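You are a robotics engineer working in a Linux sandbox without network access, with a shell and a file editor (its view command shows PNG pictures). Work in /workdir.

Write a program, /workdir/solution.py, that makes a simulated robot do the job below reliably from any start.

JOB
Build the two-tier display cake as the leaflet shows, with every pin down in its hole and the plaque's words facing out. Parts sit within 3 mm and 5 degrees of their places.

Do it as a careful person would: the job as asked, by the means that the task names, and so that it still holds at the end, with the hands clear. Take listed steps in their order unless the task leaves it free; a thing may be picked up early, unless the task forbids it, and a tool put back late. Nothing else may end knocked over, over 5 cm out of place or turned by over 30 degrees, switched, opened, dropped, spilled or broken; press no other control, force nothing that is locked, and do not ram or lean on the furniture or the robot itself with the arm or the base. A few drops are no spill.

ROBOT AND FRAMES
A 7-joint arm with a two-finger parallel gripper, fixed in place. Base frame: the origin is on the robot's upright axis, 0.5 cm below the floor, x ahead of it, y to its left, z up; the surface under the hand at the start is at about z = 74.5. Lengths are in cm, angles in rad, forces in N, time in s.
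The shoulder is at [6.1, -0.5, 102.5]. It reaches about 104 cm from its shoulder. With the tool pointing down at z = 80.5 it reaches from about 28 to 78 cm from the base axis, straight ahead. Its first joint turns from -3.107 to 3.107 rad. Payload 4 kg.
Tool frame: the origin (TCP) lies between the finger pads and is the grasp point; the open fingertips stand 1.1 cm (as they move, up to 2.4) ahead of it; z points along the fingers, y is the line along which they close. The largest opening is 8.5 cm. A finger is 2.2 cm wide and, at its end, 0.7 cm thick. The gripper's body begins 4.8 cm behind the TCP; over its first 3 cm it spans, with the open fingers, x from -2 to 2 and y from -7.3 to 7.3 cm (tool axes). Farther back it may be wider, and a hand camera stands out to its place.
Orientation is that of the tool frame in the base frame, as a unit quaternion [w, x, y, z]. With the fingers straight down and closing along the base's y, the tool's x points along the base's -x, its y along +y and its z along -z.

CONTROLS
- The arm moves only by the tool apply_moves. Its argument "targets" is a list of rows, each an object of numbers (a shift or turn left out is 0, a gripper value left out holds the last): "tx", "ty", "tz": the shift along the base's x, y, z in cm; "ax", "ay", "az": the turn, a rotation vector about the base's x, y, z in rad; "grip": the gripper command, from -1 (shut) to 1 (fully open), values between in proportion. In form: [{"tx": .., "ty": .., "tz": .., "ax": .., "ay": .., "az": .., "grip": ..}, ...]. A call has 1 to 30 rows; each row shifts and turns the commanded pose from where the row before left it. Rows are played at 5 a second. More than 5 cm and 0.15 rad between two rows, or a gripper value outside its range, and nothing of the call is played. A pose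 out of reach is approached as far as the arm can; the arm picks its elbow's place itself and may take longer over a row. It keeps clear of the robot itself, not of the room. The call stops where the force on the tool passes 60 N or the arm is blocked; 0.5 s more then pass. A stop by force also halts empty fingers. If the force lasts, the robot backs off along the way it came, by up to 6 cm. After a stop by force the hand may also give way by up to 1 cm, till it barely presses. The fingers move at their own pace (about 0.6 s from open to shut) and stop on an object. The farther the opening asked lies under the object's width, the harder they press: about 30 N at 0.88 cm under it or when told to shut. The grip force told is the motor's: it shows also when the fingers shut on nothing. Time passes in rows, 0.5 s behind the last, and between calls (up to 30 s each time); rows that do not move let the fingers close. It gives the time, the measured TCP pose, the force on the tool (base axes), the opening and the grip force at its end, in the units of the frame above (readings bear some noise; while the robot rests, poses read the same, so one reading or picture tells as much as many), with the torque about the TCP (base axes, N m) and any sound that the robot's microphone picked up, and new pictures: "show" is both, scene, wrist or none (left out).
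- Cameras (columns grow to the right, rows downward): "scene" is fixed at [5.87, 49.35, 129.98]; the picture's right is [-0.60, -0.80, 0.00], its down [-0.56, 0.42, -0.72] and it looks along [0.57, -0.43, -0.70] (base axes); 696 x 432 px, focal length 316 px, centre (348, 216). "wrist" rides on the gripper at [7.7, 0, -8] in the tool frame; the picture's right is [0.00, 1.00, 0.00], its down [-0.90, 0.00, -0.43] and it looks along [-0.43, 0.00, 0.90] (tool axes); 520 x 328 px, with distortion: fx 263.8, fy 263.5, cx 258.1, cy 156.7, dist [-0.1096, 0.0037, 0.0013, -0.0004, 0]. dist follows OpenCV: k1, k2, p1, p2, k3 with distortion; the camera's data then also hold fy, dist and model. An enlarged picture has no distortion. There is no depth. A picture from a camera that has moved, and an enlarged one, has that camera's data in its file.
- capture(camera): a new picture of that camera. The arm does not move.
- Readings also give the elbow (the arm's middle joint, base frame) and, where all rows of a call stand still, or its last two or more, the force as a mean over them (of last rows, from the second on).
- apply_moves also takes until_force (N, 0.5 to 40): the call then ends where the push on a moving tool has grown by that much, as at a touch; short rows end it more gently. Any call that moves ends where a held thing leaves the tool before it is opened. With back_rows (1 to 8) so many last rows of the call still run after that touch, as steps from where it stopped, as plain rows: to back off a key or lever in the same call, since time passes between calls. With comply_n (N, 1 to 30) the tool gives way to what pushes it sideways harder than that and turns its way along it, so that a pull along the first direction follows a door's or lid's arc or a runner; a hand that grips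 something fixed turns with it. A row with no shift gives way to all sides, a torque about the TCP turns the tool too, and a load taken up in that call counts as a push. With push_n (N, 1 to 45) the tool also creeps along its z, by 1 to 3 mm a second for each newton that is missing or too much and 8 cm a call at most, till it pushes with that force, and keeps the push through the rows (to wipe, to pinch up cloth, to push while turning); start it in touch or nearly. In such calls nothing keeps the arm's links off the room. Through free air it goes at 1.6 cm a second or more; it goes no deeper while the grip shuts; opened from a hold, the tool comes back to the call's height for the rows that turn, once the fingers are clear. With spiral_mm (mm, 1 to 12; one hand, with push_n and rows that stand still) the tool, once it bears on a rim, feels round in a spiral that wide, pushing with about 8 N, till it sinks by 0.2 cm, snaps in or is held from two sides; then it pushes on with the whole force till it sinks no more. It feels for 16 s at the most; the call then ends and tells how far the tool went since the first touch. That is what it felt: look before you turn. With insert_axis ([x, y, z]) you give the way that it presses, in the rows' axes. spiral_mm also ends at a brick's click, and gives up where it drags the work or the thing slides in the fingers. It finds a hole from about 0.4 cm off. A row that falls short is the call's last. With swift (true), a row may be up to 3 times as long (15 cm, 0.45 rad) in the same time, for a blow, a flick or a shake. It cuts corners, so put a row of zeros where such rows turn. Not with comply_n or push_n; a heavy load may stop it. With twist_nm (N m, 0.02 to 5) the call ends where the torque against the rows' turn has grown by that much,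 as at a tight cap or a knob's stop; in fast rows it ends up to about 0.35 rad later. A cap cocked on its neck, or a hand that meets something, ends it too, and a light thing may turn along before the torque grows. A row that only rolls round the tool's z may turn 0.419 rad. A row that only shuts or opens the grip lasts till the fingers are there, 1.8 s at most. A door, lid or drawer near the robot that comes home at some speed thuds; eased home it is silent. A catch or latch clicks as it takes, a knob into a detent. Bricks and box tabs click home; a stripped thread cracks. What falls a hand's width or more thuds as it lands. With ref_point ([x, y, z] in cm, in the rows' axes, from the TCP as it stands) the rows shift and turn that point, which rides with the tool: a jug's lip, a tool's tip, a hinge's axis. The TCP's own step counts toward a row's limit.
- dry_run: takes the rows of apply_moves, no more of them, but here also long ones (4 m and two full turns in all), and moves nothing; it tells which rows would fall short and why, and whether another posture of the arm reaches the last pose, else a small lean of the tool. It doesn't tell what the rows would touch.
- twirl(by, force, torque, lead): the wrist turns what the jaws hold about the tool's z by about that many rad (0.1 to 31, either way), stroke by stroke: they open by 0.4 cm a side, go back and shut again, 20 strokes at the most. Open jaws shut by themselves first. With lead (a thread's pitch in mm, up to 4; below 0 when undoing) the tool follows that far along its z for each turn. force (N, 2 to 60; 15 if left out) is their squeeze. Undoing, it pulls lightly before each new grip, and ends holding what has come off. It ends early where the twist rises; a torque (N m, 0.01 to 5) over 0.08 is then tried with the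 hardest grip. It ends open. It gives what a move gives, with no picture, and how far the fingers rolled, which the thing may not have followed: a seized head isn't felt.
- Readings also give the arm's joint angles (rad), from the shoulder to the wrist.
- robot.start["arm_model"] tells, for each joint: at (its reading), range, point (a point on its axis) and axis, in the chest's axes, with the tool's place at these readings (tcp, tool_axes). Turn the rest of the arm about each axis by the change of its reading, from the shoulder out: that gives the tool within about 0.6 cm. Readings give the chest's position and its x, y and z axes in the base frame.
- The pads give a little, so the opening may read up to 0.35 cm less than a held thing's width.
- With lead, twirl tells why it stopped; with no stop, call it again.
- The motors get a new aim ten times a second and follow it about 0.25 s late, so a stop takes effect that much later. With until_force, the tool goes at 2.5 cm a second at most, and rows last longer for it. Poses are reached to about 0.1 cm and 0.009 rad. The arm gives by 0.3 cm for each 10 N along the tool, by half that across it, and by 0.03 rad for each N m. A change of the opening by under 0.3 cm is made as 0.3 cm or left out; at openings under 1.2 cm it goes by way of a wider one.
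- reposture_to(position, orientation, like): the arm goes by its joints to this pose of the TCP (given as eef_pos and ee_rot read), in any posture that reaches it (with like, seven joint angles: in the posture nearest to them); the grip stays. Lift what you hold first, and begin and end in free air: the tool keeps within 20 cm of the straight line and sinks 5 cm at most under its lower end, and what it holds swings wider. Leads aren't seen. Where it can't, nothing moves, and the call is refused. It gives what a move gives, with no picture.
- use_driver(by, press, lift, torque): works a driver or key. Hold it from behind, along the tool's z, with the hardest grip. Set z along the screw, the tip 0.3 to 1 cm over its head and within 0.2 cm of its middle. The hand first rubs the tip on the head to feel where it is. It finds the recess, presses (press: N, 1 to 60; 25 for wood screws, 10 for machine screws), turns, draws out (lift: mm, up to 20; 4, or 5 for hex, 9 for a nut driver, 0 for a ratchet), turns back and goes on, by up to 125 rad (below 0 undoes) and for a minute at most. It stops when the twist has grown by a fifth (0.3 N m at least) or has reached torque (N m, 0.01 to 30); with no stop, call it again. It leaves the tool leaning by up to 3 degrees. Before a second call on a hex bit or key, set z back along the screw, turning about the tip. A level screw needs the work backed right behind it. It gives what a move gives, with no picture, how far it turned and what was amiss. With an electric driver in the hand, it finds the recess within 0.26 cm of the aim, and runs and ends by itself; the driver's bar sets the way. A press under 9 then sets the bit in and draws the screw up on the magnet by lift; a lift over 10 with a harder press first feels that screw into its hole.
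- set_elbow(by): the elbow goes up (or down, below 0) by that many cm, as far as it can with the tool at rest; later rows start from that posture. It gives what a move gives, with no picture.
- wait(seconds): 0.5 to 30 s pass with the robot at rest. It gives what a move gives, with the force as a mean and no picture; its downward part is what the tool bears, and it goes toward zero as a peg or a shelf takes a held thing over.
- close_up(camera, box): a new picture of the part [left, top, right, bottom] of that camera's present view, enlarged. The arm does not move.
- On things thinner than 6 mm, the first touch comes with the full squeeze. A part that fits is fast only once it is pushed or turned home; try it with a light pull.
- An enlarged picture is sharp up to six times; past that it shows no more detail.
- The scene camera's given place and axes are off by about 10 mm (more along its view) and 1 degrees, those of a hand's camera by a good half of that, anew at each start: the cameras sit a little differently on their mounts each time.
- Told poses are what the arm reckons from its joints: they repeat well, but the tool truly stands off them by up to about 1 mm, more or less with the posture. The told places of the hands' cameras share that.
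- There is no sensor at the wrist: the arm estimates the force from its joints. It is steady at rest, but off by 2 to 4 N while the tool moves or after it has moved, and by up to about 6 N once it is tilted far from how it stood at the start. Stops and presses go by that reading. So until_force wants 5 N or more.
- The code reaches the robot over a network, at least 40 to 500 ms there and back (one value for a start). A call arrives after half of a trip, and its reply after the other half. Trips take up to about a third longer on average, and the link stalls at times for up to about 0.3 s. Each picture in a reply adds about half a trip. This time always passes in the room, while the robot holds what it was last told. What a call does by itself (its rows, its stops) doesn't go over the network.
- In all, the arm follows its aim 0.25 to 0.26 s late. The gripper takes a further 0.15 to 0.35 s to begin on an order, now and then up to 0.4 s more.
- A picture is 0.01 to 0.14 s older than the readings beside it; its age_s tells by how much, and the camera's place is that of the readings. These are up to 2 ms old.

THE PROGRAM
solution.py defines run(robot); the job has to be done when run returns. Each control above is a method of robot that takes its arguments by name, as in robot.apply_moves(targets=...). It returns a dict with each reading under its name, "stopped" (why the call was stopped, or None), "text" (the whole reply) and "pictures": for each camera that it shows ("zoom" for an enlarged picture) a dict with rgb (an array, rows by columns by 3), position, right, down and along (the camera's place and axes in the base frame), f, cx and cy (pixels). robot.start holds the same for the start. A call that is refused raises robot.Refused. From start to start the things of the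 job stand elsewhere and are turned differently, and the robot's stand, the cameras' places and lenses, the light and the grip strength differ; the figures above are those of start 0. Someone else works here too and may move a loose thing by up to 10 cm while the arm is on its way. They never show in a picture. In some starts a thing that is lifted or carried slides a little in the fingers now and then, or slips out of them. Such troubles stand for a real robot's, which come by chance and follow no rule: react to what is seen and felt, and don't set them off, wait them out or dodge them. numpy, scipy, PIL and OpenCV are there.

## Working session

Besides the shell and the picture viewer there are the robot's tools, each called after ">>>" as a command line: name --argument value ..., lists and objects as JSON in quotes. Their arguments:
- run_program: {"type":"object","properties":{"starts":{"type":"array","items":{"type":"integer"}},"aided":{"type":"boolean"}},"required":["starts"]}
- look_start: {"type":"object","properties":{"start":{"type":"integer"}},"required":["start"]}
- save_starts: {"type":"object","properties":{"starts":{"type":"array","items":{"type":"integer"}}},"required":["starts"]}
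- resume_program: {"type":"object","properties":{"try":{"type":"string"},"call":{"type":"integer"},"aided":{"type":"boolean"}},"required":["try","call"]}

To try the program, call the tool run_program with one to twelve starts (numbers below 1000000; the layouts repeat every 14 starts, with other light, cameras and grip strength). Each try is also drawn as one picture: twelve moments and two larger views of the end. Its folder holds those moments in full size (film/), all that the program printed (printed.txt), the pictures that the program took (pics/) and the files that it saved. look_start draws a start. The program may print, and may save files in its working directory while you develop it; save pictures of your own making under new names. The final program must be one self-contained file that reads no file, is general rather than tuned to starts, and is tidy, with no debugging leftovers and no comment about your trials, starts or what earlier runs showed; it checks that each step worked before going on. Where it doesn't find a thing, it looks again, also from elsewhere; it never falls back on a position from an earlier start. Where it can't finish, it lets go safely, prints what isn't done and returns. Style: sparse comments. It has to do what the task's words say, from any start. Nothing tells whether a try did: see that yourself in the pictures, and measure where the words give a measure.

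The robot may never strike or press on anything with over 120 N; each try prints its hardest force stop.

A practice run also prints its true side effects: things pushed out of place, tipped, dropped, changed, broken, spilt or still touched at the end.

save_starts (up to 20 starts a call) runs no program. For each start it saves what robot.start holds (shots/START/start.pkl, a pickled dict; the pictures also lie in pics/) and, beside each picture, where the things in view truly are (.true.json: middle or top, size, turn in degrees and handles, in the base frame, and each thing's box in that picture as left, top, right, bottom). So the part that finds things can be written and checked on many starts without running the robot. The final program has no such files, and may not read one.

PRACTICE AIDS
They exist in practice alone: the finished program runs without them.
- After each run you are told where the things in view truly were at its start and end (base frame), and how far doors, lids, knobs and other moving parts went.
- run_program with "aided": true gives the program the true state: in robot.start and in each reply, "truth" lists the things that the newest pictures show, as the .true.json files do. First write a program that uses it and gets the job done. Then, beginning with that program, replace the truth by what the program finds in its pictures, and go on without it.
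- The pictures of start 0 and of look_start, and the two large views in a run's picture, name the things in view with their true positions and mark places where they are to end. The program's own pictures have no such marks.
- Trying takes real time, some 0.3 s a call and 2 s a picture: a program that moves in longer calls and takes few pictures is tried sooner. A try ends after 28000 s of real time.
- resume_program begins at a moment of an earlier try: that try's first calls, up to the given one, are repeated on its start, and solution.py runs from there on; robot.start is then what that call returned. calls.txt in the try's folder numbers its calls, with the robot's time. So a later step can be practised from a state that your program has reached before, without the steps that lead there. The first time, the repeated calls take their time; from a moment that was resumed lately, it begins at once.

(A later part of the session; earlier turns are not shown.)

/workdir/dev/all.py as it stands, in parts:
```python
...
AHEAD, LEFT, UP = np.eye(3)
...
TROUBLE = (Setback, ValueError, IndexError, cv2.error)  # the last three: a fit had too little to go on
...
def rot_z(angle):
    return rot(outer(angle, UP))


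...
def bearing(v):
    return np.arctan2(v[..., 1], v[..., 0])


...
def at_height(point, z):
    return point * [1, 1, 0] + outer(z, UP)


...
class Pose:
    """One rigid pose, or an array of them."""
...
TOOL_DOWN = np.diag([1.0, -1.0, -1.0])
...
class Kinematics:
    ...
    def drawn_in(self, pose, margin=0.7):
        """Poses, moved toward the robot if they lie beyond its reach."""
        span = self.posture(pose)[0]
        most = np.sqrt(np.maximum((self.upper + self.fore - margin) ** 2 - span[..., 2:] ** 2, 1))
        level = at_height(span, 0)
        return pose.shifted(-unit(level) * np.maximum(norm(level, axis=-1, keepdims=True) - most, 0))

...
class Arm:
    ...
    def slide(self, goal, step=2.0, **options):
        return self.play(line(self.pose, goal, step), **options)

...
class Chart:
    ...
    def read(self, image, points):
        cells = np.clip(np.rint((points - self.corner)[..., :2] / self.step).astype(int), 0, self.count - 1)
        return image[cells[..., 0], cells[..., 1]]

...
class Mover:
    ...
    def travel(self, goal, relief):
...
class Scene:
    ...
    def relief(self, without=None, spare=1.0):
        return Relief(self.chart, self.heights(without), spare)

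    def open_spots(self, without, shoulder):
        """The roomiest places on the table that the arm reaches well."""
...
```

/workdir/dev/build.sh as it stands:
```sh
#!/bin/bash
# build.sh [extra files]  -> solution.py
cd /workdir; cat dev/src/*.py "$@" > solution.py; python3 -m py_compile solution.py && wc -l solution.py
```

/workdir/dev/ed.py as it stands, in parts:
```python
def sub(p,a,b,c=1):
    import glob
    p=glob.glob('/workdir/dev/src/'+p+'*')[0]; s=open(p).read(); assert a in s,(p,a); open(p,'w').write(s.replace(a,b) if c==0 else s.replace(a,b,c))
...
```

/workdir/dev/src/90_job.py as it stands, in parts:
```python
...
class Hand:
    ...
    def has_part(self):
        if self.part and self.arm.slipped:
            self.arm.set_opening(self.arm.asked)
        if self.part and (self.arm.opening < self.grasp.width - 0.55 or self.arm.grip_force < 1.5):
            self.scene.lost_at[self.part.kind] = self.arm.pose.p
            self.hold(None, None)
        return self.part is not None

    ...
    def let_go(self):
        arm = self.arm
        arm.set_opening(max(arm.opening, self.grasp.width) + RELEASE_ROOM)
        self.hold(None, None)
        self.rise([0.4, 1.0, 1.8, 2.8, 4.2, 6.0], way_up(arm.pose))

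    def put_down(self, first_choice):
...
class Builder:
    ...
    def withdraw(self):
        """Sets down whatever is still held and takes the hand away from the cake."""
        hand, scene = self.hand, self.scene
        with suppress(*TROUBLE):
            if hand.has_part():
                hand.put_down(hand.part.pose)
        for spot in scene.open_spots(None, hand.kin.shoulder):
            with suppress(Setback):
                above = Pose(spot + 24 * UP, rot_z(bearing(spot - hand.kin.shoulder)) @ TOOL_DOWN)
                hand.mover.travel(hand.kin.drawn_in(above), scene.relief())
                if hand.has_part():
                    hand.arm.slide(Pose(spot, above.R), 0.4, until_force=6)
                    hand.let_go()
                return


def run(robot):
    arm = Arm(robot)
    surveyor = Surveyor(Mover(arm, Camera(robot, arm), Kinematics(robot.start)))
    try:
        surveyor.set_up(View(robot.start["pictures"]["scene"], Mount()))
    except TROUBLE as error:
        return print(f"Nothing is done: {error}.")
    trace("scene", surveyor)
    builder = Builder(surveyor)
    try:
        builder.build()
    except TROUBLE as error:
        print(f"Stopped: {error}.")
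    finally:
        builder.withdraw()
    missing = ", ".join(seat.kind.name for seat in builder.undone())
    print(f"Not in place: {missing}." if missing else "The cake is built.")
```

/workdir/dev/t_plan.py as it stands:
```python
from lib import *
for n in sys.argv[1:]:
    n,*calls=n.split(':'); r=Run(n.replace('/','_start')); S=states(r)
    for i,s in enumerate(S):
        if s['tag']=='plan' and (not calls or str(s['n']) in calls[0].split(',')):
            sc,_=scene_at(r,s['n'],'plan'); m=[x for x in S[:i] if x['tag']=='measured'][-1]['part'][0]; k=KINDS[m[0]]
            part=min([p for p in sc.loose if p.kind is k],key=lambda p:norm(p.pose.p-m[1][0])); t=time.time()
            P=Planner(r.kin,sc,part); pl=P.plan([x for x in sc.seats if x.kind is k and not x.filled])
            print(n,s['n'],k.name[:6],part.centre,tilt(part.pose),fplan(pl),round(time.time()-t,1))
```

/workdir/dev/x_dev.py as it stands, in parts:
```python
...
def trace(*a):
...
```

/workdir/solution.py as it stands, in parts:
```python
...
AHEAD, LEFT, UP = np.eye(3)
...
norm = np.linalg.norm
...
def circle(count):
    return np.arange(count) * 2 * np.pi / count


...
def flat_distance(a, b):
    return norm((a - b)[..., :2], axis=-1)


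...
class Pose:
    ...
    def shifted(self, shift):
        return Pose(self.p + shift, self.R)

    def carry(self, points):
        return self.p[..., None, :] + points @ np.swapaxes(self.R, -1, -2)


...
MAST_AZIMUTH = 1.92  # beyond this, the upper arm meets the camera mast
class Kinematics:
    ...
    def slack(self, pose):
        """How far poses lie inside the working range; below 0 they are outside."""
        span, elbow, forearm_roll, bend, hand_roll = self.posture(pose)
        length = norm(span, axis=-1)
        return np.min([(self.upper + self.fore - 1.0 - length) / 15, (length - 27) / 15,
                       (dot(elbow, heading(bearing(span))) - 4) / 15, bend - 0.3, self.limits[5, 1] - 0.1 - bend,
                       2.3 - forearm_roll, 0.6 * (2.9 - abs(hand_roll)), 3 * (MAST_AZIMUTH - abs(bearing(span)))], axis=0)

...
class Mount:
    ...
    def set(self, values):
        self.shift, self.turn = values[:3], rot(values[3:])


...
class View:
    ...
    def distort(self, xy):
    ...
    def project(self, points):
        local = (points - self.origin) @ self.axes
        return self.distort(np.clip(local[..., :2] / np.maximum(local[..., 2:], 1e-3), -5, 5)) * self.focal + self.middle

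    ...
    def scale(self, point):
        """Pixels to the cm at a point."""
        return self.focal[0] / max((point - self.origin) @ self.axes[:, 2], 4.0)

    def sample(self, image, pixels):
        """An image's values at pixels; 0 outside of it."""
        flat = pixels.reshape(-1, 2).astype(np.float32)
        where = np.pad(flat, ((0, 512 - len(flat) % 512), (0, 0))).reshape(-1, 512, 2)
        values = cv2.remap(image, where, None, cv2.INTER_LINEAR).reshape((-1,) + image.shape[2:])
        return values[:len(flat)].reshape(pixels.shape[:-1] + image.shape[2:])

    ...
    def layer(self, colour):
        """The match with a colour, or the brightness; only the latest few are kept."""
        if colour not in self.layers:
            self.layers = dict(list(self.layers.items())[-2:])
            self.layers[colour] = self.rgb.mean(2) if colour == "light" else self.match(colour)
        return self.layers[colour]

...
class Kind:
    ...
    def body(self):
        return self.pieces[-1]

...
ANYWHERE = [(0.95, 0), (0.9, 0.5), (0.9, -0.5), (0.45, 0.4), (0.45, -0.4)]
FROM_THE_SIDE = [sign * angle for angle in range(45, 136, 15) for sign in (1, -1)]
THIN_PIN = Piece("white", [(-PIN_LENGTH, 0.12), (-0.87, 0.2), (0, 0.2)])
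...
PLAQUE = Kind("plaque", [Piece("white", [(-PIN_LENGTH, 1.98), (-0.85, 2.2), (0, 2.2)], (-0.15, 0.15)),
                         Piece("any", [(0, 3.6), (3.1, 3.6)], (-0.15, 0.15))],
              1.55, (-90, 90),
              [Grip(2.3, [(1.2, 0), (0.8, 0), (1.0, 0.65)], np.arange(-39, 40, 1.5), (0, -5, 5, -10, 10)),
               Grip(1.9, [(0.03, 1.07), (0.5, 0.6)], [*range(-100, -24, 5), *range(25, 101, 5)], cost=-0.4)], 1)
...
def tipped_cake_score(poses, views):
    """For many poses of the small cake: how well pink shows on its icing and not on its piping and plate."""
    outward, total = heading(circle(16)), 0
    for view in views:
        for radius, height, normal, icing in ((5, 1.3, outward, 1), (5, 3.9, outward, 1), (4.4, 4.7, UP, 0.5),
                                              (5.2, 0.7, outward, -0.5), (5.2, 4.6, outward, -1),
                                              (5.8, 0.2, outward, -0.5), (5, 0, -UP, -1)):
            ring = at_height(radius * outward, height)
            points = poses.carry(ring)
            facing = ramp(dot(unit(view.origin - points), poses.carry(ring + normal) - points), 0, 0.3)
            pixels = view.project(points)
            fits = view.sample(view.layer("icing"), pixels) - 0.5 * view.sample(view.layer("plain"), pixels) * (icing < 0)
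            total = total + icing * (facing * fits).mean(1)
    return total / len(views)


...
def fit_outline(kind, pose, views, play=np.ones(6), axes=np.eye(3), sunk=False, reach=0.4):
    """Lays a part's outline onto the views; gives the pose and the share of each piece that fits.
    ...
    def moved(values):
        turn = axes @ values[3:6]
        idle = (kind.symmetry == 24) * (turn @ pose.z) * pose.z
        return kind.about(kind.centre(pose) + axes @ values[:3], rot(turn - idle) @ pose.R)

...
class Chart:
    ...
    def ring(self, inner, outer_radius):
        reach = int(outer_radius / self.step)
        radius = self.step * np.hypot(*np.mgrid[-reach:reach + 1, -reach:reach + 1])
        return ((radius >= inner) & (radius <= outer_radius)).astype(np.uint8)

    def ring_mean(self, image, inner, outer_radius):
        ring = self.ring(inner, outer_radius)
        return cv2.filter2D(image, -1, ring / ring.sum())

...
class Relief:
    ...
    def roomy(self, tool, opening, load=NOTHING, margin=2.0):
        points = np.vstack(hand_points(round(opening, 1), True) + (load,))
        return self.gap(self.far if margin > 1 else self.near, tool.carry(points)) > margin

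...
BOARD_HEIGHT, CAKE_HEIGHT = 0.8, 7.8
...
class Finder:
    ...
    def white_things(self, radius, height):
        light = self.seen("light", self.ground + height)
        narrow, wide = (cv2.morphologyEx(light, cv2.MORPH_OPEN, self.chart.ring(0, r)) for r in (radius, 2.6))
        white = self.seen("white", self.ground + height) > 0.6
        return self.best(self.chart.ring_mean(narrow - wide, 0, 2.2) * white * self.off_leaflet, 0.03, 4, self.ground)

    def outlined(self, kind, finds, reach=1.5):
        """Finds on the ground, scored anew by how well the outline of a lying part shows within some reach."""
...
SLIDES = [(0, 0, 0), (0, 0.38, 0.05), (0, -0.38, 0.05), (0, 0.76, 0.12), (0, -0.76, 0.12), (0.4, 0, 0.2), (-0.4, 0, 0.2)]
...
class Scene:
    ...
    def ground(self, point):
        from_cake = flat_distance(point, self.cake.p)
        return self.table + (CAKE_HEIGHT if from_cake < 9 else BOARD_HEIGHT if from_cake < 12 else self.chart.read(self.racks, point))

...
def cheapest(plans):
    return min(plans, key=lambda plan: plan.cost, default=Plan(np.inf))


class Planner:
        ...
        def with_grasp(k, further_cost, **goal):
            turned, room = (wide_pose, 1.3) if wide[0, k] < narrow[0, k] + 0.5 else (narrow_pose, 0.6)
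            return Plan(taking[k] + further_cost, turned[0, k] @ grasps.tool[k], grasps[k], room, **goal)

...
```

```bash
cd /workdir/dev; sed -n 250,330p src/40_shape.py; cat src/70_cake.py; sed -n 1,40p src/72_find.py
```

```text
        shown = view.sees(world)
        for other, other_flat, other_hull in zip(pieces, pixels, hulls):
            if other is not piece:
                depth = np.array([cv2.pointPolygonTest(other_flat[other_hull], tuple(pixel), True)
                                  for pixel in view.project(world)]) / scale
                in_front = (other.heights(1) - piece.heights(1)) * dot(view.origin - world, pose.z) < 0
                shown &= (depth < -0.06) | (in_front & (other.tinted != piece.tinted))
        found.append((points[shown], normals[shown], np.full(shown.sum(), number)))
    return [np.concatenate(column) for column in zip(*found)]


def outline_score(kind, pose, shifts, view, margin):
    """For many shifts of a part: how clearly a view shows its outline, all but the pin."""
    points, normals, numbers = outline(kind, pose, view)
    total = 0
    for number, piece in enumerate(kind.pieces[1:], 1):
        pixels = view.project(pose.carry(points[numbers == number]) + shifts[:, None])
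        inside, outside = (pixels + side * margin * view.scale(pose.p) * normals[numbers == number] for side in (-1, 1))
        score = view.sample(view.layer(piece.colour), inside) * view.contrast(inside, outside)
        total = total + (score * (1 - 0.6 * piece.tinted * view.sample(view.layer(piece.colour), outside))).sum(1)
    return total / ((numbers > 0).sum() + 10)


def find_edges(kind, pose, view, reach):
    """The outline's points with the nearest clear edge in the picture for each."""
    points, normals, numbers = outline(kind, pose, view)
    scale, pieces = view.scale(kind.centre(pose)), kind.pieces
    offsets = np.arange(-int(2 * reach * scale) - 8, int(2 * reach * scale) + 9) / 2
    start = view.project(pose.carry(points))
    rays = start[:, None] + offsets[:, None] * normals[:, None]
    colours = view.sample(view.rgb, rays)
    contrast = norm(colours[:, 8:-4] - colours[:, 4:-8], axis=-1) / (norm(colours, axis=-1).mean(1, keepdims=True) + 0.3)
    match = np.zeros(rays.shape[:2])
    for number, piece in enumerate(pieces):
        match[numbers == number] = view.sample(view.layer(piece.colour), rays[numbers == number])
    tinted = np.array([piece.tinted for piece in pieces])[numbers, None]
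    offsets = offsets[6:-6]
    strength = contrast * match[:, :-12] * (1 - 0.6 * tinted * match[:, 12:]) * view.sample(view.free, rays)[:, 12:]
    crest = (contrast >= np.roll(contrast, 1, 1)) & (contrast >= np.roll(contrast, -1, 1))
    best = np.clip((crest * np.sqrt(strength) * np.exp(-0.5 * (offsets / offsets[-1]) ** 2)).argmax(1), 1, len(offsets) - 2)
    rows = np.arange(len(best))
    before, at, after = (contrast[rows, best + k] for k in (-1, 0, 1))
    shift = offsets[best] + np.clip((after - before) / np.maximum(2 * at - before - after, 1e-6), -1, 1) / 4
    return points, normals, numbers, start + shift[:, None] * normals, ramp(strength[rows, best], 0.012, 0.05)


def fit_outline(kind, pose, views, play=np.ones(6), axes=np.eye(3), sunk=False, reach=0.4):
    """Lays a part's outline onto the views; gives the pose and the share of each piece that fits.

    play tells by about how much the given pose can be off along and about the axes; a sunk pin is left out.
    """
    def moved(values):
        turn = axes @ values[3:6]
        idle = (kind.symmetry == 24) * (turn @ pose.z) * pose.z
        return kind.about(kind.centre(pose) + axes @ values[:3], rot(turn - idle) @ pose.R)

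    def misses(values):
        now = moved(values)
        return np.concatenate([dot((view.project(now.carry(points)) - seen) / view.scale(pose.p) + slip, normals)
                               for view, slip, (points, normals, _, seen, _) in zip(views, values[6:].reshape(-1, 2), edges)])

    values = np.zeros(6 + 2 * len(views))
    doubt = np.r_[play, np.full(2 * len(views), 0.02)]
    for reach in (0.12, 0.1, 0.08) if kind is PLAQUE else np.geomspace(reach, 0.1, 4):
        edges = [find_edges(kind, moved(values), view, reach) for view in views]
        numbers, clear = (np.concatenate([edge[k] for edge in edges]) for k in (2, 4))
        clear = clear * (numbers >= sunk)
        slopes = np.transpose([misses(values + step) - misses(values) for step in 1e-3 * np.eye(len(values))]) * 1e3
        for softness in (1, 0.5, 0.3, 0.25):
            miss = misses(values)
            weights = clear / (1 + (miss / (softness * reach)) ** 2) ** 1.5 / 0.04 ** 2
            values = values - np.linalg.solve((slopes.T * weights) @ slopes + np.diag(doubt ** -2),
                                              slopes.T @ (weights * miss) + values / doubt ** 2)
    good = clear * (abs(misses(values)) < 0.06)
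    return moved(values), np.array([(good[numbers == k].sum() + 1) / ((numbers == k).sum() + 3)
                                    for k in range(len(kind.pieces))])


# ---------------------------------------------------------------- the cakes
# The large cake's frame lies at the middle of its top, with x toward the plaque's slot.

BOARD_HEIGHT, CAKE_HEIGHT = 0.8, 7.8
FRUIT_HOLES = 7.1 * heading(circle(9))
PILLAR_HOLES = 3.6 * heading(circle(3) + rad(60))
TOP_HOLES = np.r_[FRUIT_HOLES, PILLAR_HOLES]
SLOT = np.array([10.8, 0, 2.2 - CAKE_HEIGHT])
UPPER_TIER = 5.13 * UP
CANDLE_HOLES = at_height(3.7 * heading(circle(6) + rad(30)), SMALL_CAKE.middle)


def find_board(views, chart, table_heights, likely, dimmest=0.85):
    """The middle of the cake's top, by its gold board on a table of one of the heights; or None."""
    found = []
    for table in table_heights:
        gold = chart.evidence(views, "gold", table + BOARD_HEIGHT)
        cream = (ramp(chart.evidence(views, "light", table + CAKE_HEIGHT), dimmest, dimmest + 0.25)
                 * (1 - chart.evidence(views, "gold", table + CAKE_HEIGHT)))
        rim = chart.ring_mean(gold, 10.2, 11.9) - chart.ring_mean(gold, 12.1, 13.8)
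        scores = rim * ramp(chart.ring_mean(cream, 0, 8), 0.1, 0.4) * likely
        found += [(score, at_height(point, table + CAKE_HEIGHT)) for score, point in chart.peaks(scores, 0.25, 25, 1)]
    return max(found, key=lambda find: find[0])[1] if found else None


def pair_holes(view, pixels, places, reach):
    """Indices of the places that have a seen hole within reach, and the pixels of these holes."""
    if not len(pixels) or not len(places):
        return np.zeros(0, int), np.zeros((0, 2))
    off = norm(view.on_level(pixels, places[:, 2:]) - places[:, None], axis=-1)
    matched = np.flatnonzero(off.min(1) < reach)
    return matched, pixels[off.argmin(1)[matched]]


def match_holes(view, near, pattern, stretch):
    """The pose in which a flat pattern of holes is seen about a point, or None."""
    points = view.on_level(view.holes(near), near[2])
    seen = points[flat_distance(points, near) < norm(pattern[0]) + 4] @ [1, 1j, 0]
    model = pattern @ [1, 1j, 0]
    i, j, k = every(range(len(seen)), range(len(seen)), range(3))
    if len(seen) < 0.66 * len(model):
        return None
    turn = (seen[j] - seen[i]) / (model[k + 3] - model[k])
    middle = seen[i] - turn * model[k]
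    off = abs((middle[:, None] + turn[:, None] * model)[..., None] - seen).min(-1)
    score = ramp(off, 0.8, 0.1).mean(1) * (abs(abs(turn) - 1) < stretch)
    best = score.argmax()
    if score[best] < 0.6:
        return None
    return Pose(np.array([middle[best].real, middle[best].imag, near[2]]), rot_z(np.angle(turn[best])))


def calibrate(views, mount, top):
    """Fits the camera's mount and the bare cake's pose to its twelve holes; None if they disagree."""
    found = [(view, pose) for view in views if (pose := match_holes(view, top, TOP_HOLES, 0.15))]
    if len(found) < 4:
        return None
    yaw = np.angle(sum(np.exp(3j * bearing(pose.x)) for _, pose in found)) / 3
    pairs = [(view, *pair_holes(view, view.holes(top), Pose(pose.p, rot_z(yaw)).carry(TOP_HOLES), 1.3))
             for view, pose in found]

    def misses(values):
        mount.set(values[:6])
        places = Pose(values[6:9], rot_z(values[9])).carry(TOP_HOLES)
        return np.concatenate([(view.project(places[index]) - pixels).ravel() for view, index, pixels in pairs]
                              + [values[:3] / 2, values[3:6] / 0.04])

    fit = least_squares(misses, np.r_[np.zeros(6), top, yaw], loss="soft_l1")
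    if np.percentile(abs(fit.fun), 92) > 1.5:
        return None
    places = Pose(fit.x[6:9], rot_z(fit.x[9])).carry(TOP_HOLES)
    pairs = [(view, *pair_holes(view, view.holes(top), places, 0.6)) for view in views]
    values = least_squares(misses, fit.x, loss="soft_l1", f_scale=0.5).x
    mount.set(values[:6])
    return Pose(values[6:9], rot_z(values[9]))


def slot_score(view, slot):
    """How clearly a view shows the lines of the slot at a pose."""
    points = slot.carry(outer(np.arange(-0.5, 0.5, 0.04), AHEAD)[:, None] + outer(np.arange(-1.5, 1.6, 0.3), LEFT))
    light = view.sample(view.layer("light"), view.project(points)).mean(1)
    return abs(np.diff(light)).sum() / (light.mean() + 0.2)


def seen_holes(view, places, reach):
    """The places that show as holes in a view, each as (view, place, pixel)."""
    index, pixels = pair_holes(view, view.holes(places.mean(0), 0.25), places, reach) if len(places) else ([], [])
    return [(view, places[k], pixel) for k, pixel in zip(index, pixels)]


def fit_marks(marks, pivot, play, axes=np.eye(3)):
    """The move about a pivot that brings places onto their pixels, and how far each then misses."""
    def move(values):
        turn = rot(axes @ values[3:])
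        return Pose(pivot + axes @ values[:3] - turn @ pivot, turn)

    def misses(values):
        places = move(values).carry(np.array([place for _, place, _ in marks]))
        return np.array([(view.project(place) - pixel) / view.scale(place) for place, (view, _, pixel) in zip(places, marks)])

    values = play * least_squares(lambda x: np.r_[misses(x * play).ravel() / 0.04, x], np.zeros(6), loss="soft_l1").x
    return move(values), norm(misses(values), axis=1)


# ---------------------------------------------------------------- the other things

LEAFLET_WIDTH, LEAFLET_HEIGHT, LEAFLET_SLOPE = 42.0, 26.5, rad(60)
LEAFLET_PLAN = [-10.05, 5.3]  # where its round picture of the cake from above is printed
RACK_HEIGHT = 2.3
FARTHEST_PART = 100.0


def find_leaflet(views, table, cake):
    """The middle of the leaflet's foot (x points behind it), from features seen twice; or None."""
    sift, points = cv2.SIFT_create(), [NOTHING]
    features = [(view, *sift.detectAndCompute(np.clip(view.layer("light") * 160, 0, 255).astype(np.uint8),
                                              view.free.astype(np.uint8))) for view in views]
    for (a, keys_a, text_a), (b, keys_b, text_b) in combinations([f for f in features if len(f[1]) > 2], 2):
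        matches = [m for m, other in cv2.BFMatcher().knnMatch(text_a, text_b, k=2) if m.distance < 0.8 * other.distance]
        if matches:
            rays = np.array([a.ray(np.array([keys_a[m.queryIdx].pt for m in matches])),
                             b.ray(np.array([keys_b[m.trainIdx].pt for m in matches]))])
            met, miss = meeting_points([a.origin, b.origin], rays)
            points.append(met[(miss < 0.12) & (dot(*rays) < 0.98) & (abs(met[:, 2] - table - 14) < 13)])
    points = np.vstack(points)
    points = points[(abs(flat_distance(points, cake) - 46) < 33.5) & (norm(points[:, :2], axis=1) > norm(cake[:2]) - 15)]
    angles = bearing(cake) + rad(np.arange(-80, 80, 0.5))
    behind = heading(angles)
    feet = behind @ points.T - (points[:, 2] - table) / np.tan(LEAFLET_SLOPE)
    votes = np.array([np.convolve(np.histogram(row, 1000, (-150, 150))[0], [1, 2, 1], "same") for row in feet])
    way, step = np.unravel_index(votes.argmax(), votes.shape)
    on_sheet = abs(feet[way] - (step * 0.3 - 149.85)) < 0.4
    if on_sheet.sum() < 25:
        return None
    sheet = Pose(np.median(points[on_sheet], 0), rot_z(angles[way]))
    foot = at_height(sheet.p + sheet.x * (np.median(feet[way][on_sheet]) - sheet.p @ sheet.x), table)
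    feet = foot + outer(np.arange(-20, 20, 0.2), sheet.y)
    upward = np.cos(LEAFLET_SLOPE) * sheet.x + np.sin(LEAFLET_SLOPE) * UP

    def printed(radius):
        ring = feet[:, None] + (LEAFLET_PLAN + radius * heading(circle(24))[:, :2]) @ [sheet.y, upward]
        return sum(view.sample(view.free * (1 - view.layer("white")), view.project(ring)).sum(1) for view in views)

    return Pose(feet[np.argmax(printed(3.1) - printed(4.0))], sheet.R)
```

```bash
cd /workdir/dev; cat src/74_measure.py; cat src/*.py | grep -v '^\s*trace(' | awk 'length>120' | wc -l
```

```text
# ---------------------------------------------------------------- measuring parts

# Across and along a held part, with a handicap for each.
SLIDES = [(0, 0, 0), (0, 0.38, 0.05), (0, -0.38, 0.05), (0, 0.76, 0.12), (0, -0.76, 0.12), (0.4, 0, 0.2), (-0.4, 0, 0.2)]


def refit(kind, pose, views, play, axes=np.eye(3), sunk=False, fewest_holes=3):
    """A part's pose as the views show it, if that is close to a given pose; else None."""
    if kind is SMALL_CAKE and pose.z[2] < 0.8:
        trace("tipped", tipped_cake_score(pose[None], views))
        return pose if tipped_cake_score(pose[None], views)[0] > 0.45 else None
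    if kind is SMALL_CAKE:
        marks = [mark for view in views for mark in seen_holes(view, pose.carry(CANDLE_HOLES), 1.2)]
        if len(marks) < fewest_holes:
            return None
        move, misses = fit_marks(marks, pose.p + kind.grips[0].height * pose.z, np.array(play), axes)
        return move @ pose if np.median(misses) < 0.15 else None
    pose, shares = fit_outline(kind, pose, views, play, axes, sunk)
    return pose if shares[1:].mean() > 0.45 else None


def refit_held(kind, pose, view):
    """As refit, for a part between the pads: it may have slid, most likely along its length."""
    along = unit(pose.z - view.tool.y * (pose.z @ view.tool.y))
    axes = np.column_stack([np.cross(view.tool.y, along), view.tool.y, along])
    if kind is SMALL_CAKE:
        return refit(kind, pose, [view], [0.3, 0.04, 0.3, 0.007, 0.012, 0.007], axes, fewest_holes=2)
    play = [0.05, 0.04, 0.3, 0.04, 0.012, 0.01] if kind.round else [0.012, 0.04, 0.3, 0.02, 0.003, 0.005]
    fits = []
    for across, along, handicap in SLIDES:
        seen, shares = fit_outline(kind, pose.shifted(axes @ [across, 0, along]), [view], play, axes, reach=0.2)
        if shares[1:].mean() > 0.4:
            fits.append((shares.mean() - handicap, seen))
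    return max(fits, key=lambda fit: fit[0])[1] if fits else None


def pin_shows(kind, pose, views, times):
    evidence = np.array([pin_evidence(kind, pose[None], view)[0] for view in views])
    return (evidence > 0.15).sum() >= times + (evidence < -0.08).sum()


def blob_centre(view, colour, near):
    """The pixel at the middle of the fruit-sized patch of a colour that is nearest to a point, or None."""
    scale = view.scale(near)
    step = scale / 8
    small = cv2.resize(view.rgb, None, fx=1 / step, fy=1 / step, interpolation=cv2.INTER_AREA)
    match = cv2.resize(view.layer(colour), None, fx=1 / step, fy=1 / step, interpolation=cv2.INTER_AREA)
    middles = (view.project(near) + 0.5) / step - 0.5 + np.stack(every(*[np.arange(-18, 19)] * 2), -1)
    inside, outside = (middles[:, None] + 8 * radius * heading(circle(24))[:, :2] for radius in (1.12, 1.55))
    a, b = view.sample(small, inside), view.sample(small, outside)
    edge = np.tanh(6 * norm(a - b, axis=-1) / (norm(a + b, axis=-1) + 0.3))
    filled = view.sample(match, inside)
    score = (filled * edge).mean(1) * filled.mean(1) ** 2
    best = np.argmax(score - 0.008 * norm(middles - middles.mean(0), axis=1))
    return (middles[best] + 0.5) * step - 0.5 if score[best] > 0.25 else None


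def best_fit(kind, guesses, views, tries=3):
    """Fits the most promising of many guessed poses; None if none of them fits."""
    def merit(poses):
        return edge_score(kind, poses, views) + sum(pin_evidence(kind, poses, view) / 3 for view in views if kind.round)

    score, fits = merit(guesses), []
    for _ in range(tries):
        guess = guesses[score.argmax()]
        score[(dot(guesses.z, guess.z) > 0.99) & (norm(guesses.p - guess.p, axis=1) < 1.0)] = -9
        pose, shares = fit_outline(kind, guess, views, sunk=guess.z[2] > 0.99)
        fits.append((shares.mean() + merit(pose[None])[0], shares, pose))
    _, shares, pose = max(fits, key=lambda fit: fit[0])
    return pose if shares[1:].mean() > 0.5 else None


def measure_fruit(kind, near, views):
    pixels = [blob_centre(view, kind.body.colour, near) for view in views]
    seen = [(view.origin, view.ray(pixel)) for view, pixel in zip(views, pixels) if pixel is not None]
    if len(seen) < 2:
        return None
    pose = kind.about(meeting_points(*np.swapaxes(seen, 0, 1))[0], np.eye(3))
    height = np.linspace(-1, 1, 5000)
    turns = rot(swing(UP, at_height(heading(2.39996 * np.arange(5000)) * np.sqrt(1 - height ** 2)[:, None], height)))
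    for tries in (1, 3):
        pose = pose and best_fit(kind, kind.about(kind.centre(pose), turns), views, tries)
    if pose is None or pin_shows(kind, pose, views, 1 if pose.z[2] > 0.43 or kind is STRAWBERRY else 2):
        return pose
    if len(seen) > 3 and not pin_shows(kind, pose, views, 1):  # a pin that shows from no side is in a hole
        return refit(kind, kind.about(kind.centre(pose), np.eye(3)), views, [1, 1, 1, 0.01, 0.01, 0.01], sunk=True)
    return None


def socket_score(pose, shifts, view, margin):
    """For many shifts of a pillar: how clearly a view shows the dark hole in its top."""
    rings = (pose.carry(at_height((0.47 + side * margin) * heading(circle(12)), 4.85)) for side in (-1, 1))
    hole, rim = (view.sample(view.layer("light"), view.project(ring + shifts[:, None])) for ring in rings)
    return np.tanh(5 * (rim - hole) / (rim + hole + 0.1)).mean(1)


def measure_upright(kind, near, views):
    pose = kind.about(near, np.eye(3))
    for half, step, rises in ((1.4, 0.2, np.arange(-2, 6)), (0.28, 0.07, np.arange(-4, 5))):
        shifts = np.vstack([square(rise * step * UP, half, step) for rise in rises])
        score = np.mean([outline_score(kind, pose, shifts, view, 0.8 * step)
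                         + (kind is PILLAR) * socket_score(pose, shifts, view, 0.8 * step) / 2 for view in views], 0)
        pose = pose.shifted(shifts[np.argmax(score - 0.1 * abs(kind.centre(pose)[2] + shifts[:, 2] - near[2]))])
    pose, shares = fit_outline(kind, pose, views, [0.2, 0.2, 0.2, 0.012, 0.012, 1], sunk=True, reach=0.18)
    trace("upright", shares)
    if shares[1:].min() < 0.5:
        pivots = outer([0.5, 2.5, 4.8], UP)
        guesses = Pose.gather([pose @ Pose(pivots[:, None], rot(square(0, 0.4, 0.04))) @ Pose(-pivots[:, None])])
        crooked, better = fit_outline(kind, guesses[edge_score(kind, guesses, views).argmax()], views, sunk=True)
        trace("crooked", better, Part(kind, crooked))
        if better[1:].mean() > shares[1:].mean() + 0.15:
            pose, shares = crooked, better
    return pose if shares[1:].mean() > 0.45 else None


def words_in_front(pose, view):
    """Above 0 if a view shows the plaque's red face where its front is, or its plain one where its back is."""
    face = pose.carry(box_points([0, 0, -3, 3, 0.6, 2.5], 0.2))
    red, green, _ = view.sample(view.rgb, view.project(face)).T
    redness = np.percentile((red - green) / (red + green + 0.02), 70)
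    facing = np.clip(2 * dot(unit(view.origin - pose.p), pose.x), -1, 1)
    return view.sees(face).mean() * facing * np.clip(redness - 0.16, -0.08, 0.12)


def measure_plaque(near, views):
    guesses = Pose.gather([PLAQUE.about(square(near, 2.0, 0.25)[:, None], rot_z(circle(60)))])
    pose = guesses[plaque_score(guesses, views).argmax()]
    for half, turn in ((0.6, 0.12), (0.3, 0.06), (0.15, 0.03)):
        turns = rot_z(np.linspace(-turn, turn, 9)) @ pose.R
        guesses = Pose.gather([PLAQUE.about(square(PLAQUE.centre(pose) + rise * UP, half, half / 6)[:, None], turns)
                               for rise in (0, -0.08, 0.08)])
        pose = guesses[plaque_score(guesses, views, 0.08).argmax()]
        guesses = pose.shifted(outer(np.arange(-3, 3, 0.04), pose.y))
        pose = guesses[plaque_score(guesses, views, 0.08).argmax()]
        if sum(words_in_front(pose, view) for view in views) < 0:
            pose = pose @ Pose(R=rot_z(np.pi))
    return refit(PLAQUE, pose, views, [0.1, 0.1, 0.1, 0.003, 0.003, 0.02], sunk=True)


def measure_fallen(kind, pose, views):
    """Refines a rough pose of the plaque or the small cake by trying ever smaller changes."""
    steps = np.random.default_rng(0).normal(size=(2, 4000, 3))
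    for size in (0.25, 0.18, 0.12, 0.08, 0.05):
        guesses = kind.about(kind.centre(pose) + size * steps[0], pose.R @ rot(size * steps[1] * [0.25, 0.6, 0.4]))
        scores = lying_score(kind, guesses, views, max(size, 0.08))
        pose = guesses[scores.argmax()]
    trace("fallen", scores.max())
    return refit(kind, pose, views, [0.1, 0.1, 0.1, 0.02, 0.02, 0.02]) if scores.max() > 0.4 else None


def measure(kind, near, grounds, views):
    """The pose of a part whose middle is near a point, or None; it lies on one of the grounds, if any are given."""
    if kind.round:
        return measure_fruit(kind, near, views)
    if kind is SMALL_CAKE:
        top = next(filter(None, (match_holes(view, near, CANDLE_HOLES, 0.08) for view in views)), None)
        pose = top and refit(kind, kind.about(top.p, top.R), views, [1, 1, 0.3, 0.02, 0.02, 1])
        if pose or len(views) < 4:
            return pose
    if not grounds:
        return measure_plaque(near, views) if kind is PLAQUE else measure_upright(kind, near, views)
    reach = 4.0 if kind is SMALL_CAKE else 2.4
    guesses = lying_poses(kind, np.vstack([square(at_height(near, z), reach, reach / 8) for z in grounds]), views)
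    return measure_fallen(kind, guesses[0], views) if kind in (PLAQUE, SMALL_CAKE) else best_fit(kind, guesses, views)


26
```

```bash
cd /workdir/dev; cp -r src /workdir/dev/src_bak038; python3 - <<'E'
from ed import *
import glob,re
for f in glob.glob('src/*.py'):
    s=open(f).read(); s=re.sub(r'\ba \{(part\.)?kind\.name\}',r'the {\1kind.name}',s); open(f,'w').write(s)
s=open('src/90_job.py').read()
a=s.index('        hand, scene = self.hand, self.scene\n        with suppress(*TROUBLE)'); b=s.index('def run(robot)')
s=s[:a]+'''        hand, scene, arm, kin = self.hand, self.scene, self.hand.arm, self.hand.kin
        with suppress(*TROUBLE):
            if hand.has_part():
                hand.put_down(hand.part.pose)
        for spot in scene.open_spots(None, kin.shoulder):
            with suppress(Setback):
                above = Pose(spot + 24 * UP, rot_z(bearing(spot - kin.shoulder)) @ TOOL_DOWN)
                hand.mover.travel(kin.drawn_in(above), scene.relief())
                break
        with suppress(Setback):
            if hand.has_part():
                arm.slide(Pose(at_height(arm.pose.p, scene.table), arm.pose.R), 0.4, until_force=6)
                hand.let_go()


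'''+s[b:]
open('src/90_job.py','w').write(s)
E
for f in src/*.py; do grep -v '^\s*trace(' $f | awk -v f=${f:4:3} 'length>120{print f": "$0}'; done; cat ed.py
```

```text
20_:                        2.3 - forearm_roll, 0.6 * (2.9 - abs(hand_roll)), 3 * (MAST_AZIMUTH - abs(bearing(span)))], axis=0)
20_:         return sum(1.2 * (flat_distance(pose.p, failed.p) < 3) * (pose.z @ failed.z > 0.94) * (abs(pose.y @ failed.y) > 0.9)
30_:         return self.distort(np.clip(local[..., :2] / np.maximum(local[..., 2:], 1e-3), -5, 5)) * self.focal + self.middle
40_:         Grip(middle, [(0.7, 0), (0.45, 0)] + ANYWHERE, range(-180, 180, 20), (-50, 50, -60, 60, -72, 72, -88, 88), 0.5)])
40_:     bar = (norm(colour - ground, axis=-1) / (norm(ground, axis=-1) + 0.2) * np.where((colour - ground).sum(-1) > 0, 1, 0.5)
40_:         inside, outside = (view.project(poses.carry(middle + border * np.maximum([y + shift, half + shift], 0) @ [LEFT, across]))
40_:         edge = (np.where(front & on_face, 1 - plain, plain) * view.sample(view.free, outside) * view.contrast(inside, outside)) ** 0.5
40_:             fits = view.sample(view.layer("icing"), pixels) - 0.5 * view.sample(view.layer("plain"), pixels) * (icing < 0)
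40_:     batches = (Pose.gather([kind.resting(spots[:, None], circle(48)[first::4], tilt)]) for tilt in tilts for first in range(4))
40_:     contrast = norm(colours[:, 8:-4] - colours[:, 4:-8], axis=-1) / (norm(colours, axis=-1).mean(1, keepdims=True) + 0.3)
40_:     best = np.clip((crest * np.sqrt(strength) * np.exp(-0.5 * (offsets / offsets[-1]) ** 2)).argmax(1), 1, len(offsets) - 2)
40_:                                for view, slip, (points, normals, _, seen, _) in zip(views, values[6:].reshape(-1, 2), edges)])
60_:             best = [k for k in np.argsort(cost + 99 * (kin.slack(backed) < 0.08))[:150] if cost[k] < cost.min() + 1 + extra / 3]
70_:         return np.array([(view.project(place) - pixel) / view.scale(place) for place, (view, _, pixel) in zip(places, marks)])
72_:     points = points[(abs(flat_distance(points, cake) - 46) < 33.5) & (norm(points[:, :2], axis=1) > norm(cake[:2]) - 15)]
72_:         self.ground = np.select([self.from_cake < 9.1, self.from_cake < 12, self.racks], [CAKE_HEIGHT, BOARD_HEIGHT, RACK_HEIGHT])
72_:             scores.append(np.tanh(8 * abs(chart.read(light, edges + way / 2) - chart.read(light, edges - way / 2))).mean(1))
72_:         wide = cv2.morphologyEx((chart.ring_mean(self.bare, 0, 1.5) > 0.4).astype(np.uint8), cv2.MORPH_OPEN, chart.ring(0, 2))
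72_:         finds = self.outlined(PLAQUE, self.best(self.spot(red, 3.2, 4.2, 5), 0.2, 8, self.ground) + self.white_things(1.2, 0.2))
72_:             finds += [(3.2 * score, find) for score, find in self.outlined(PLAQUE, [(0, Pose(at_height(lost_at, self.table)))], 7)]
74_: SLIDES = [(0, 0, 0), (0, 0.38, 0.05), (0, -0.38, 0.05), (0, 0.76, 0.12), (0, -0.76, 0.12), (0.4, 0, 0.2), (-0.4, 0, 0.2)]
76_:         return self.table + (CAKE_HEIGHT if from_cake < 9 else BOARD_HEIGHT if from_cake < 12 else self.chart.read(self.racks, point))
76_:             misses = sum(other.kind is kind and other.upright == part.upright and flat_distance(other.centre, part.centre) < 2.5
80_:         best = cheapest(with_grasp(k, cost, seat=seat) for seat, costs in zip(seats, seating) for k, cost in zip(final, costs))
85_:                 seat.filled = max(view.sample(view.layer(body.colour), view.project(axis)).mean() for view in views) > 0.4
90_:         """For a part without a good grasp: a neighbour and a plan to move it away, or else the part and a tight grasp."""
def sub(p,a,b,c=1):
    import glob
    p=glob.glob('/workdir/dev/src/'+p+'*')[0]; s=open(p).read(); assert a in s,(p,a); open(p,'w').write(s.replace(a,b) if c==0 else s.replace(a,b,c))
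def cut(p,a,b,new):
    "replace from marker a up to (not including) marker b"
    import glob
    p=glob.glob('/workdir/dev/src/'+p+'*')[0]; s=open(p).read(); i=s.index(a); j=s.index(b,i+1) if b else len(s); open(p,'w').write(s[:i]+new+s[j:])
```

```bash
cd /workdir/dev; python3 - <<'E'
from ed import *
sub('20_',"""0.6 * (2.9 - abs(hand_roll)), 3 * (MAST_AZIMUTH - abs(bearing(span)))], axis=0)""","""0.6 * (2.9 - abs(hand_roll)), 3 * (MAST_AZIMUTH - abs(bearing(span)))], 0)""")
sub('20_',"""* (pose.z @ failed.z > 0.94) * (abs(pose.y @ failed.y) > 0.9)
                   for failed""","""* (pose.z @ failed.z > 0.94)
                   * (abs(pose.y @ failed.y) > 0.9) for failed""")
sub('30_',"""        return self.distort(np.clip(local[..., :2] / np.maximum(local[..., 2:], 1e-3), -5, 5)) * self.focal + self.middle""",
"""        xy = np.clip(local[..., :2] / np.maximum(local[..., 2:], 1e-3), -5, 5)
        return self.distort(xy) * self.focal + self.middle""")
sub('40_',"""range(-180, 180, 20), (-50, 50, -60, 60, -72, 72, -88, 88), 0.5)])""","""range(-180, 180, 20), NEARLY_END_TO_END, 0.5)])""")
sub('40_',"""FROM_THE_SIDE = [""","""NEARLY_END_TO_END = (-50, 50, -60, 60, -72, 72, -88, 88)
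FROM_THE_SIDE = [""")
sub('40_',"""    bar = (norm(colour - ground, axis=-1) / (norm(ground, axis=-1) + 0.2) * np.where((colour - ground).sum(-1) > 0, 1, 0.5)
           * view.sample(view.layer("pale"), np.array(inside)))""","""    bar = (norm(colour - ground, axis=-1) / (norm(ground, axis=-1) + 0.2)
           * np.where((colour - ground).sum(-1) > 0, 1, 0.5) * view.sample(view.layer("pale"), np.array(inside)))""")
sub('40_',"""        inside, outside = (view.project(poses.carry(middle + border * np.maximum([y + shift, half + shift], 0) @ [LEFT, across]))
                           for shift in (-margin, margin))""","""        sizes = (np.maximum([y + shift, half + shift], 0) for shift in (-margin, margin))
        inside, outside = (view.project(poses.carry(middle + border * size @ [LEFT, across])) for size in sizes)""")
sub('40_',"""        edge = (np.where(front & on_face, 1 - plain, plain) * view.sample(view.free, outside) * view.contrast(inside, outside)) ** 0.5""",
"""        fits = np.where(front & on_face, 1 - plain, plain)
        edge = (fits * view.sample(view.free, outside) * view.contrast(inside, outside)) ** 0.5""")
sub('40_',"""            pixels = view.project(points)
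            fits = view.sample(view.layer("icing"), pixels) - 0.5 * view.sample(view.layer("plain"), pixels) * (icing < 0)
            total = total + icing * (facing * fits).mean(1)""","""            pixels = view.project(points)
            pink, plain = (view.sample(view.layer(colour), pixels) for colour in ("icing", "plain"))
            total = total + icing * (facing * (pink - 0.5 * plain * (icing < 0))).mean(1)""")
sub('40_',"""circle(48)[first::4], tilt)]) for tilt in tilts for first in range(4))""","""circle(48)[first::4], tilt)])
               for tilt in tilts for first in range(4))""")
sub('40_',"""    contrast = norm(colours[:, 8:-4] - colours[:, 4:-8], axis=-1) / (norm(colours, axis=-1).mean(1, keepdims=True) + 0.3)""",
"""    brightness = norm(colours, axis=-1).mean(1, keepdims=True)
    contrast = norm(colours[:, 8:-4] - colours[:, 4:-8], axis=-1) / (brightness + 0.3)""")
sub('40_',"""    best = np.clip((crest * np.sqrt(strength) * np.exp(-0.5 * (offsets / offsets[-1]) ** 2)).argmax(1), 1, len(offsets) - 2)""",
"""    nearness = np.exp(-0.5 * (offsets / offsets[-1]) ** 2)
    best = np.clip((crest * np.sqrt(strength) * nearness).argmax(1), 1, len(offsets) - 2)""")
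sub('40_',"""        now = moved(values)
""","""        now, slips = moved(values), values[6:].reshape(-1, 2)
""")
sub('40_',"zip(views, values[6:].reshape(-1, 2), edges)","zip(views, slips, edges)")
sub('60_',"""            best = [k for k in np.argsort(cost + 99 * (kin.slack(backed) < 0.08))[:150] if cost[k] < cost.min() + 1 + extra / 3]
            good = (kin.slack(backed[best]) >= 0.08) & relief.roomy(backed[best], self.arm.opening, self.arm.load)
""","""            reached = kin.slack(backed) >= 0.08
            best = np.argsort(cost + 99 * ~reached)[:150]
            good = (reached[best] & (cost[best] < cost.min() + 1 + extra / 3)
                    & relief.roomy(backed[best], self.arm.opening, self.arm.load))
""")
sub('70_',"""/ view.scale(place) for place, (view, _, pixel) in zip(places, marks)])""","""/ view.scale(place)
                         for place, (view, _, pixel) in zip(places, marks)])""")
sub('72_',"""    points = points[(abs(flat_distance(points, cake) - 46) < 33.5) & (norm(points[:, :2], axis=1) > norm(cake[:2]) - 15)]""",
"""    beside_the_cake = abs(flat_distance(points, cake) - 46) < 33.5
    points = points[beside_the_cake & (norm(points[:, :2], axis=1) > norm(cake[:2]) - 15)]""")
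sub('72_',"""self.from_cake < 12, self.racks], [CAKE_HEIGHT""","""self.from_cake < 12, self.racks],
                                [CAKE_HEIGHT""")
sub('72_',"""            scores.append(np.tanh(8 * abs(chart.read(light, edges + way / 2) - chart.read(light, edges - way / 2))).mean(1))""",
"""            steps = chart.read(light, edges + way / 2) - chart.read(light, edges - way / 2)
            scores.append(np.tanh(8 * abs(steps)).mean(1))""")
sub('72_',"""        wide = cv2.morphologyEx((chart.ring_mean(self.bare, 0, 1.5) > 0.4).astype(np.uint8), cv2.MORPH_OPEN, chart.ring(0, 2))""",
"""        bare = (chart.ring_mean(self.bare, 0, 1.5) > 0.4).astype(np.uint8)
        wide = cv2.morphologyEx(bare, cv2.MORPH_OPEN, chart.ring(0, 2))""")
sub('72_',"""        finds = self.outlined(PLAQUE, self.best(self.spot(red, 3.2, 4.2, 5), 0.2, 8, self.ground) + self.white_things(1.2, 0.2))""",
"""        face_up = self.best(self.spot(red, 3.2, 4.2, 5), 0.2, 8, self.ground)
        finds = self.outlined(PLAQUE, face_up + self.white_things(1.2, 0.2))""")
sub('72_',"""            finds += [(3.2 * score, find) for score, find in self.outlined(PLAQUE, [(0, Pose(at_height(lost_at, self.table)))], 7)]""",
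"""            below = Pose(at_height(lost_at, self.table))
            finds += [(3.2 * score, find) for score, find in self.outlined(PLAQUE, [(0, below)], 7)]""")
sub('74_',"""(0, -0.76, 0.12), (0.4, 0, 0.2)""","""(0, -0.76, 0.12),
          (0.4, 0, 0.2)""")
sub('74_',"""    for across, along, handicap in SLIDES:
        seen, shares = fit_outline(kind, pose.shifted(axes @ [across, 0, along]), [view], play, axes, reach=0.2)""","""    for aside, onward, handicap in SLIDES:
        seen, shares = fit_outline(kind, pose.shifted(axes @ [aside, 0, onward]), [view], play, axes, reach=0.2)""")
sub('76_',"""        from_cake = flat_distance(point, self.cake.p)
        return self.table + (CAKE_HEIGHT if from_cake < 9 else BOARD_HEIGHT if from_cake < 12 else self.chart.read(self.racks, point))""",
"""        from_cake, rack = flat_distance(point, self.cake.p), self.chart.read(self.racks, point)
        return self.table + (CAKE_HEIGHT if from_cake < 9 else BOARD_HEIGHT if from_cake < 12 else rack)""")
sub('76_',"""other.upright == part.upright and flat_distance(other.centre, part.centre) < 2.5
                         for other""","""other.upright == part.upright
                         and flat_distance(other.centre, part.centre) < 2.5 for other""")
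sub('80_',"""        best = cheapest(with_grasp(k, cost, seat=seat) for seat, costs in zip(seats, seating) for k, cost in zip(final, costs))""",
"""        best = cheapest(with_grasp(k, cost, seat=seat)
                        for seat, costs in zip(seats, seating) for k, cost in zip(final, costs))""")
sub('85_',"""                seat.filled = max(view.sample(view.layer(body.colour), view.project(axis)).mean() for view in views) > 0.4""",
"""                shown = [view.sample(view.layer(body.colour), view.project(axis)).mean() for view in views]
                seat.filled = max(shown) > 0.4""")
sub('90_','''"""For a part without a good grasp: a neighbour and a plan to move it away, or else the part and a tight grasp."""''','''"""A neighbour of a part and a plan to move it away, or else the part itself and a very tight grasp."""''')
E
cat > final.sh <<'E'
#!/bin/bash
# final build: no trace lines, no harness
cd /workdir; cat dev/src/*.py | grep -v '^\s*trace(' > solution.py; python3 -m py_compile solution.py && wc -l solution.py; grep -n trace solution.py
E
chmod +x final.sh; ./final.sh; cd ..; awk 'length>120' solution.py
cat > dev/lint.py <<'E'
import ast,collections,builtins,re
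src=open('/workdir/solution.py').read(); t=ast.parse(src)
words=collections.Counter(re.findall(r'\w+',src))
for n in ast.walk(t):
    if isinstance(n,(ast.FunctionDef,ast.ClassDef)) and words[n.name]<2: print('unused def',n.name)
    if isinstance(n,ast.Attribute) and isinstance(n.ctx,ast.Store) and not any(isinstance(m,ast.Attribute) and m.attr==n.attr and isinstance(m.ctx,ast.Load) for m in ast.walk(t)): print('attr never read',n.attr)
    if isinstance(n,ast.alias) and words[n.asname or n.name]<2: print('import',n.name)
glob={n.id for s in t.body if isinstance(s,ast.Assign) for n in ast.walk(s) if isinstance(n,ast.Name) and isinstance(n.ctx,ast.Store)}
for g in glob:
    if words[g]<2: print('unused global',g)
glob|={s.name for s in t.body if hasattr(s,'name')}|{a.asname or a.name for s in t.body if isinstance(s,(ast.Import,ast.ImportFrom)) for a in s.names}|set(dir(builtins))
fs=[s for s in t.body if isinstance(s,ast.FunctionDef)]+[m for s in t.body if isinstance(s,ast.ClassDef) for m in s.body if isinstance(m,ast.FunctionDef)]
for f in fs:
    st={n.id for n in ast.walk(f) if isinstance(n,ast.Name) and isinstance(n.ctx,ast.Store)}|{a.arg for a in ast.walk(f) if isinstance(a,ast.arg)}|{n.name for n in ast.walk(f) if isinstance(n,(ast.FunctionDef,ast.ExceptHandler)) and n is not f and n.name}
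    ld={n.id for n in ast.walk(f) if isinstance(n,ast.Name) and isinstance(n.ctx,ast.Load)}
    if st-ld-{'_','self'}: print(f.name,'unused',st-ld-{'_','self'})
    if ld-st-glob: print(f.name,'UNDEFINED',ld-st-glob)
for c in re.findall(r'^    "([a-z ]+)": \(',src,re.M):
    if src.count('"%s"'%c)<2: print('colour',c)
E
python3 dev/lint.py; dev/build.sh dev/x_dev.py; python3 dev/t_plan.py 036/79:59,92; cat dev/t_fall.py | head -30
```

```text
2328 solution.py
unused def run
unused def __matmul__
2415 solution.py
036/79 59 plaque [ 53.5  -21.96  78.43] 0.0 cost 0.47 lean 4 gamma 4 skew 0 gc 0.00 room 1.3 seat [10.8  0.  -5.6] 0.3
036/79 92 strawb [28.39 36.85 75.8 ] 110.4 cost 5.61 lean 3 gamma 113 skew 0 gc 0.33 room 1.3 HOP [ 52.76 -35.23  75.83] tilt 87.0 1.7
from t_sv import *
import lib
lib.trace=print
f=lambda L,t:' '.join(f'{s:.2f}({q.p[0]:.0f},{q.p[1]:.0f},{q.p[2]-t:.1f},{tilt(q):.0f})' for s,q in sorted(L,key=lambda x:-x[0])[:4])
ims=[]
for spec,ii in(('023/37:126',(54,55,56)),('023/46:131',None),('023/48:132',(54,55,56))):
    r,sc,views,F=survey(spec); c=np.array(Pose(*states(r)[1]['part'][0][1]).p)+[1,.5,0]; t=time.time()
    L=F.lying_plaques(c); print(spec,f(L,sc.table),round(time.time()-t)); q=max(L,key=lambda x:x[0])[1]
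    V=[r.view(i) for i in range(54,136) if 'measure' in r.L[i][0] and r.view(i).sees(square(q.p,3,3)).all()][:3]
    if len(V)<3: continue
    t=time.time(); p=measure(PLAQUE,q.p,{sc.ground(x) for x in square(q.p,2.4,1.2)},V); print(p and (PLAQUE.centre(p)-sc.table*UP,tilt(p)),round(time.time()-t))
    ims+=[overlay(PLAQUE,p,v,crop=260) for v in V]
    sc.loose=[x for x in sc.loose if x.kind is not PLAQUE]; sc.plaque_stand=Pose(*states(r)[1]["part"][0][1]); [print(fplan(Planner(r.kin,sc,Part(PLAQUE,p,True),sp).plan(sc.seats[:1]))) for sp in(1,.6)]
out(ims,3)
```

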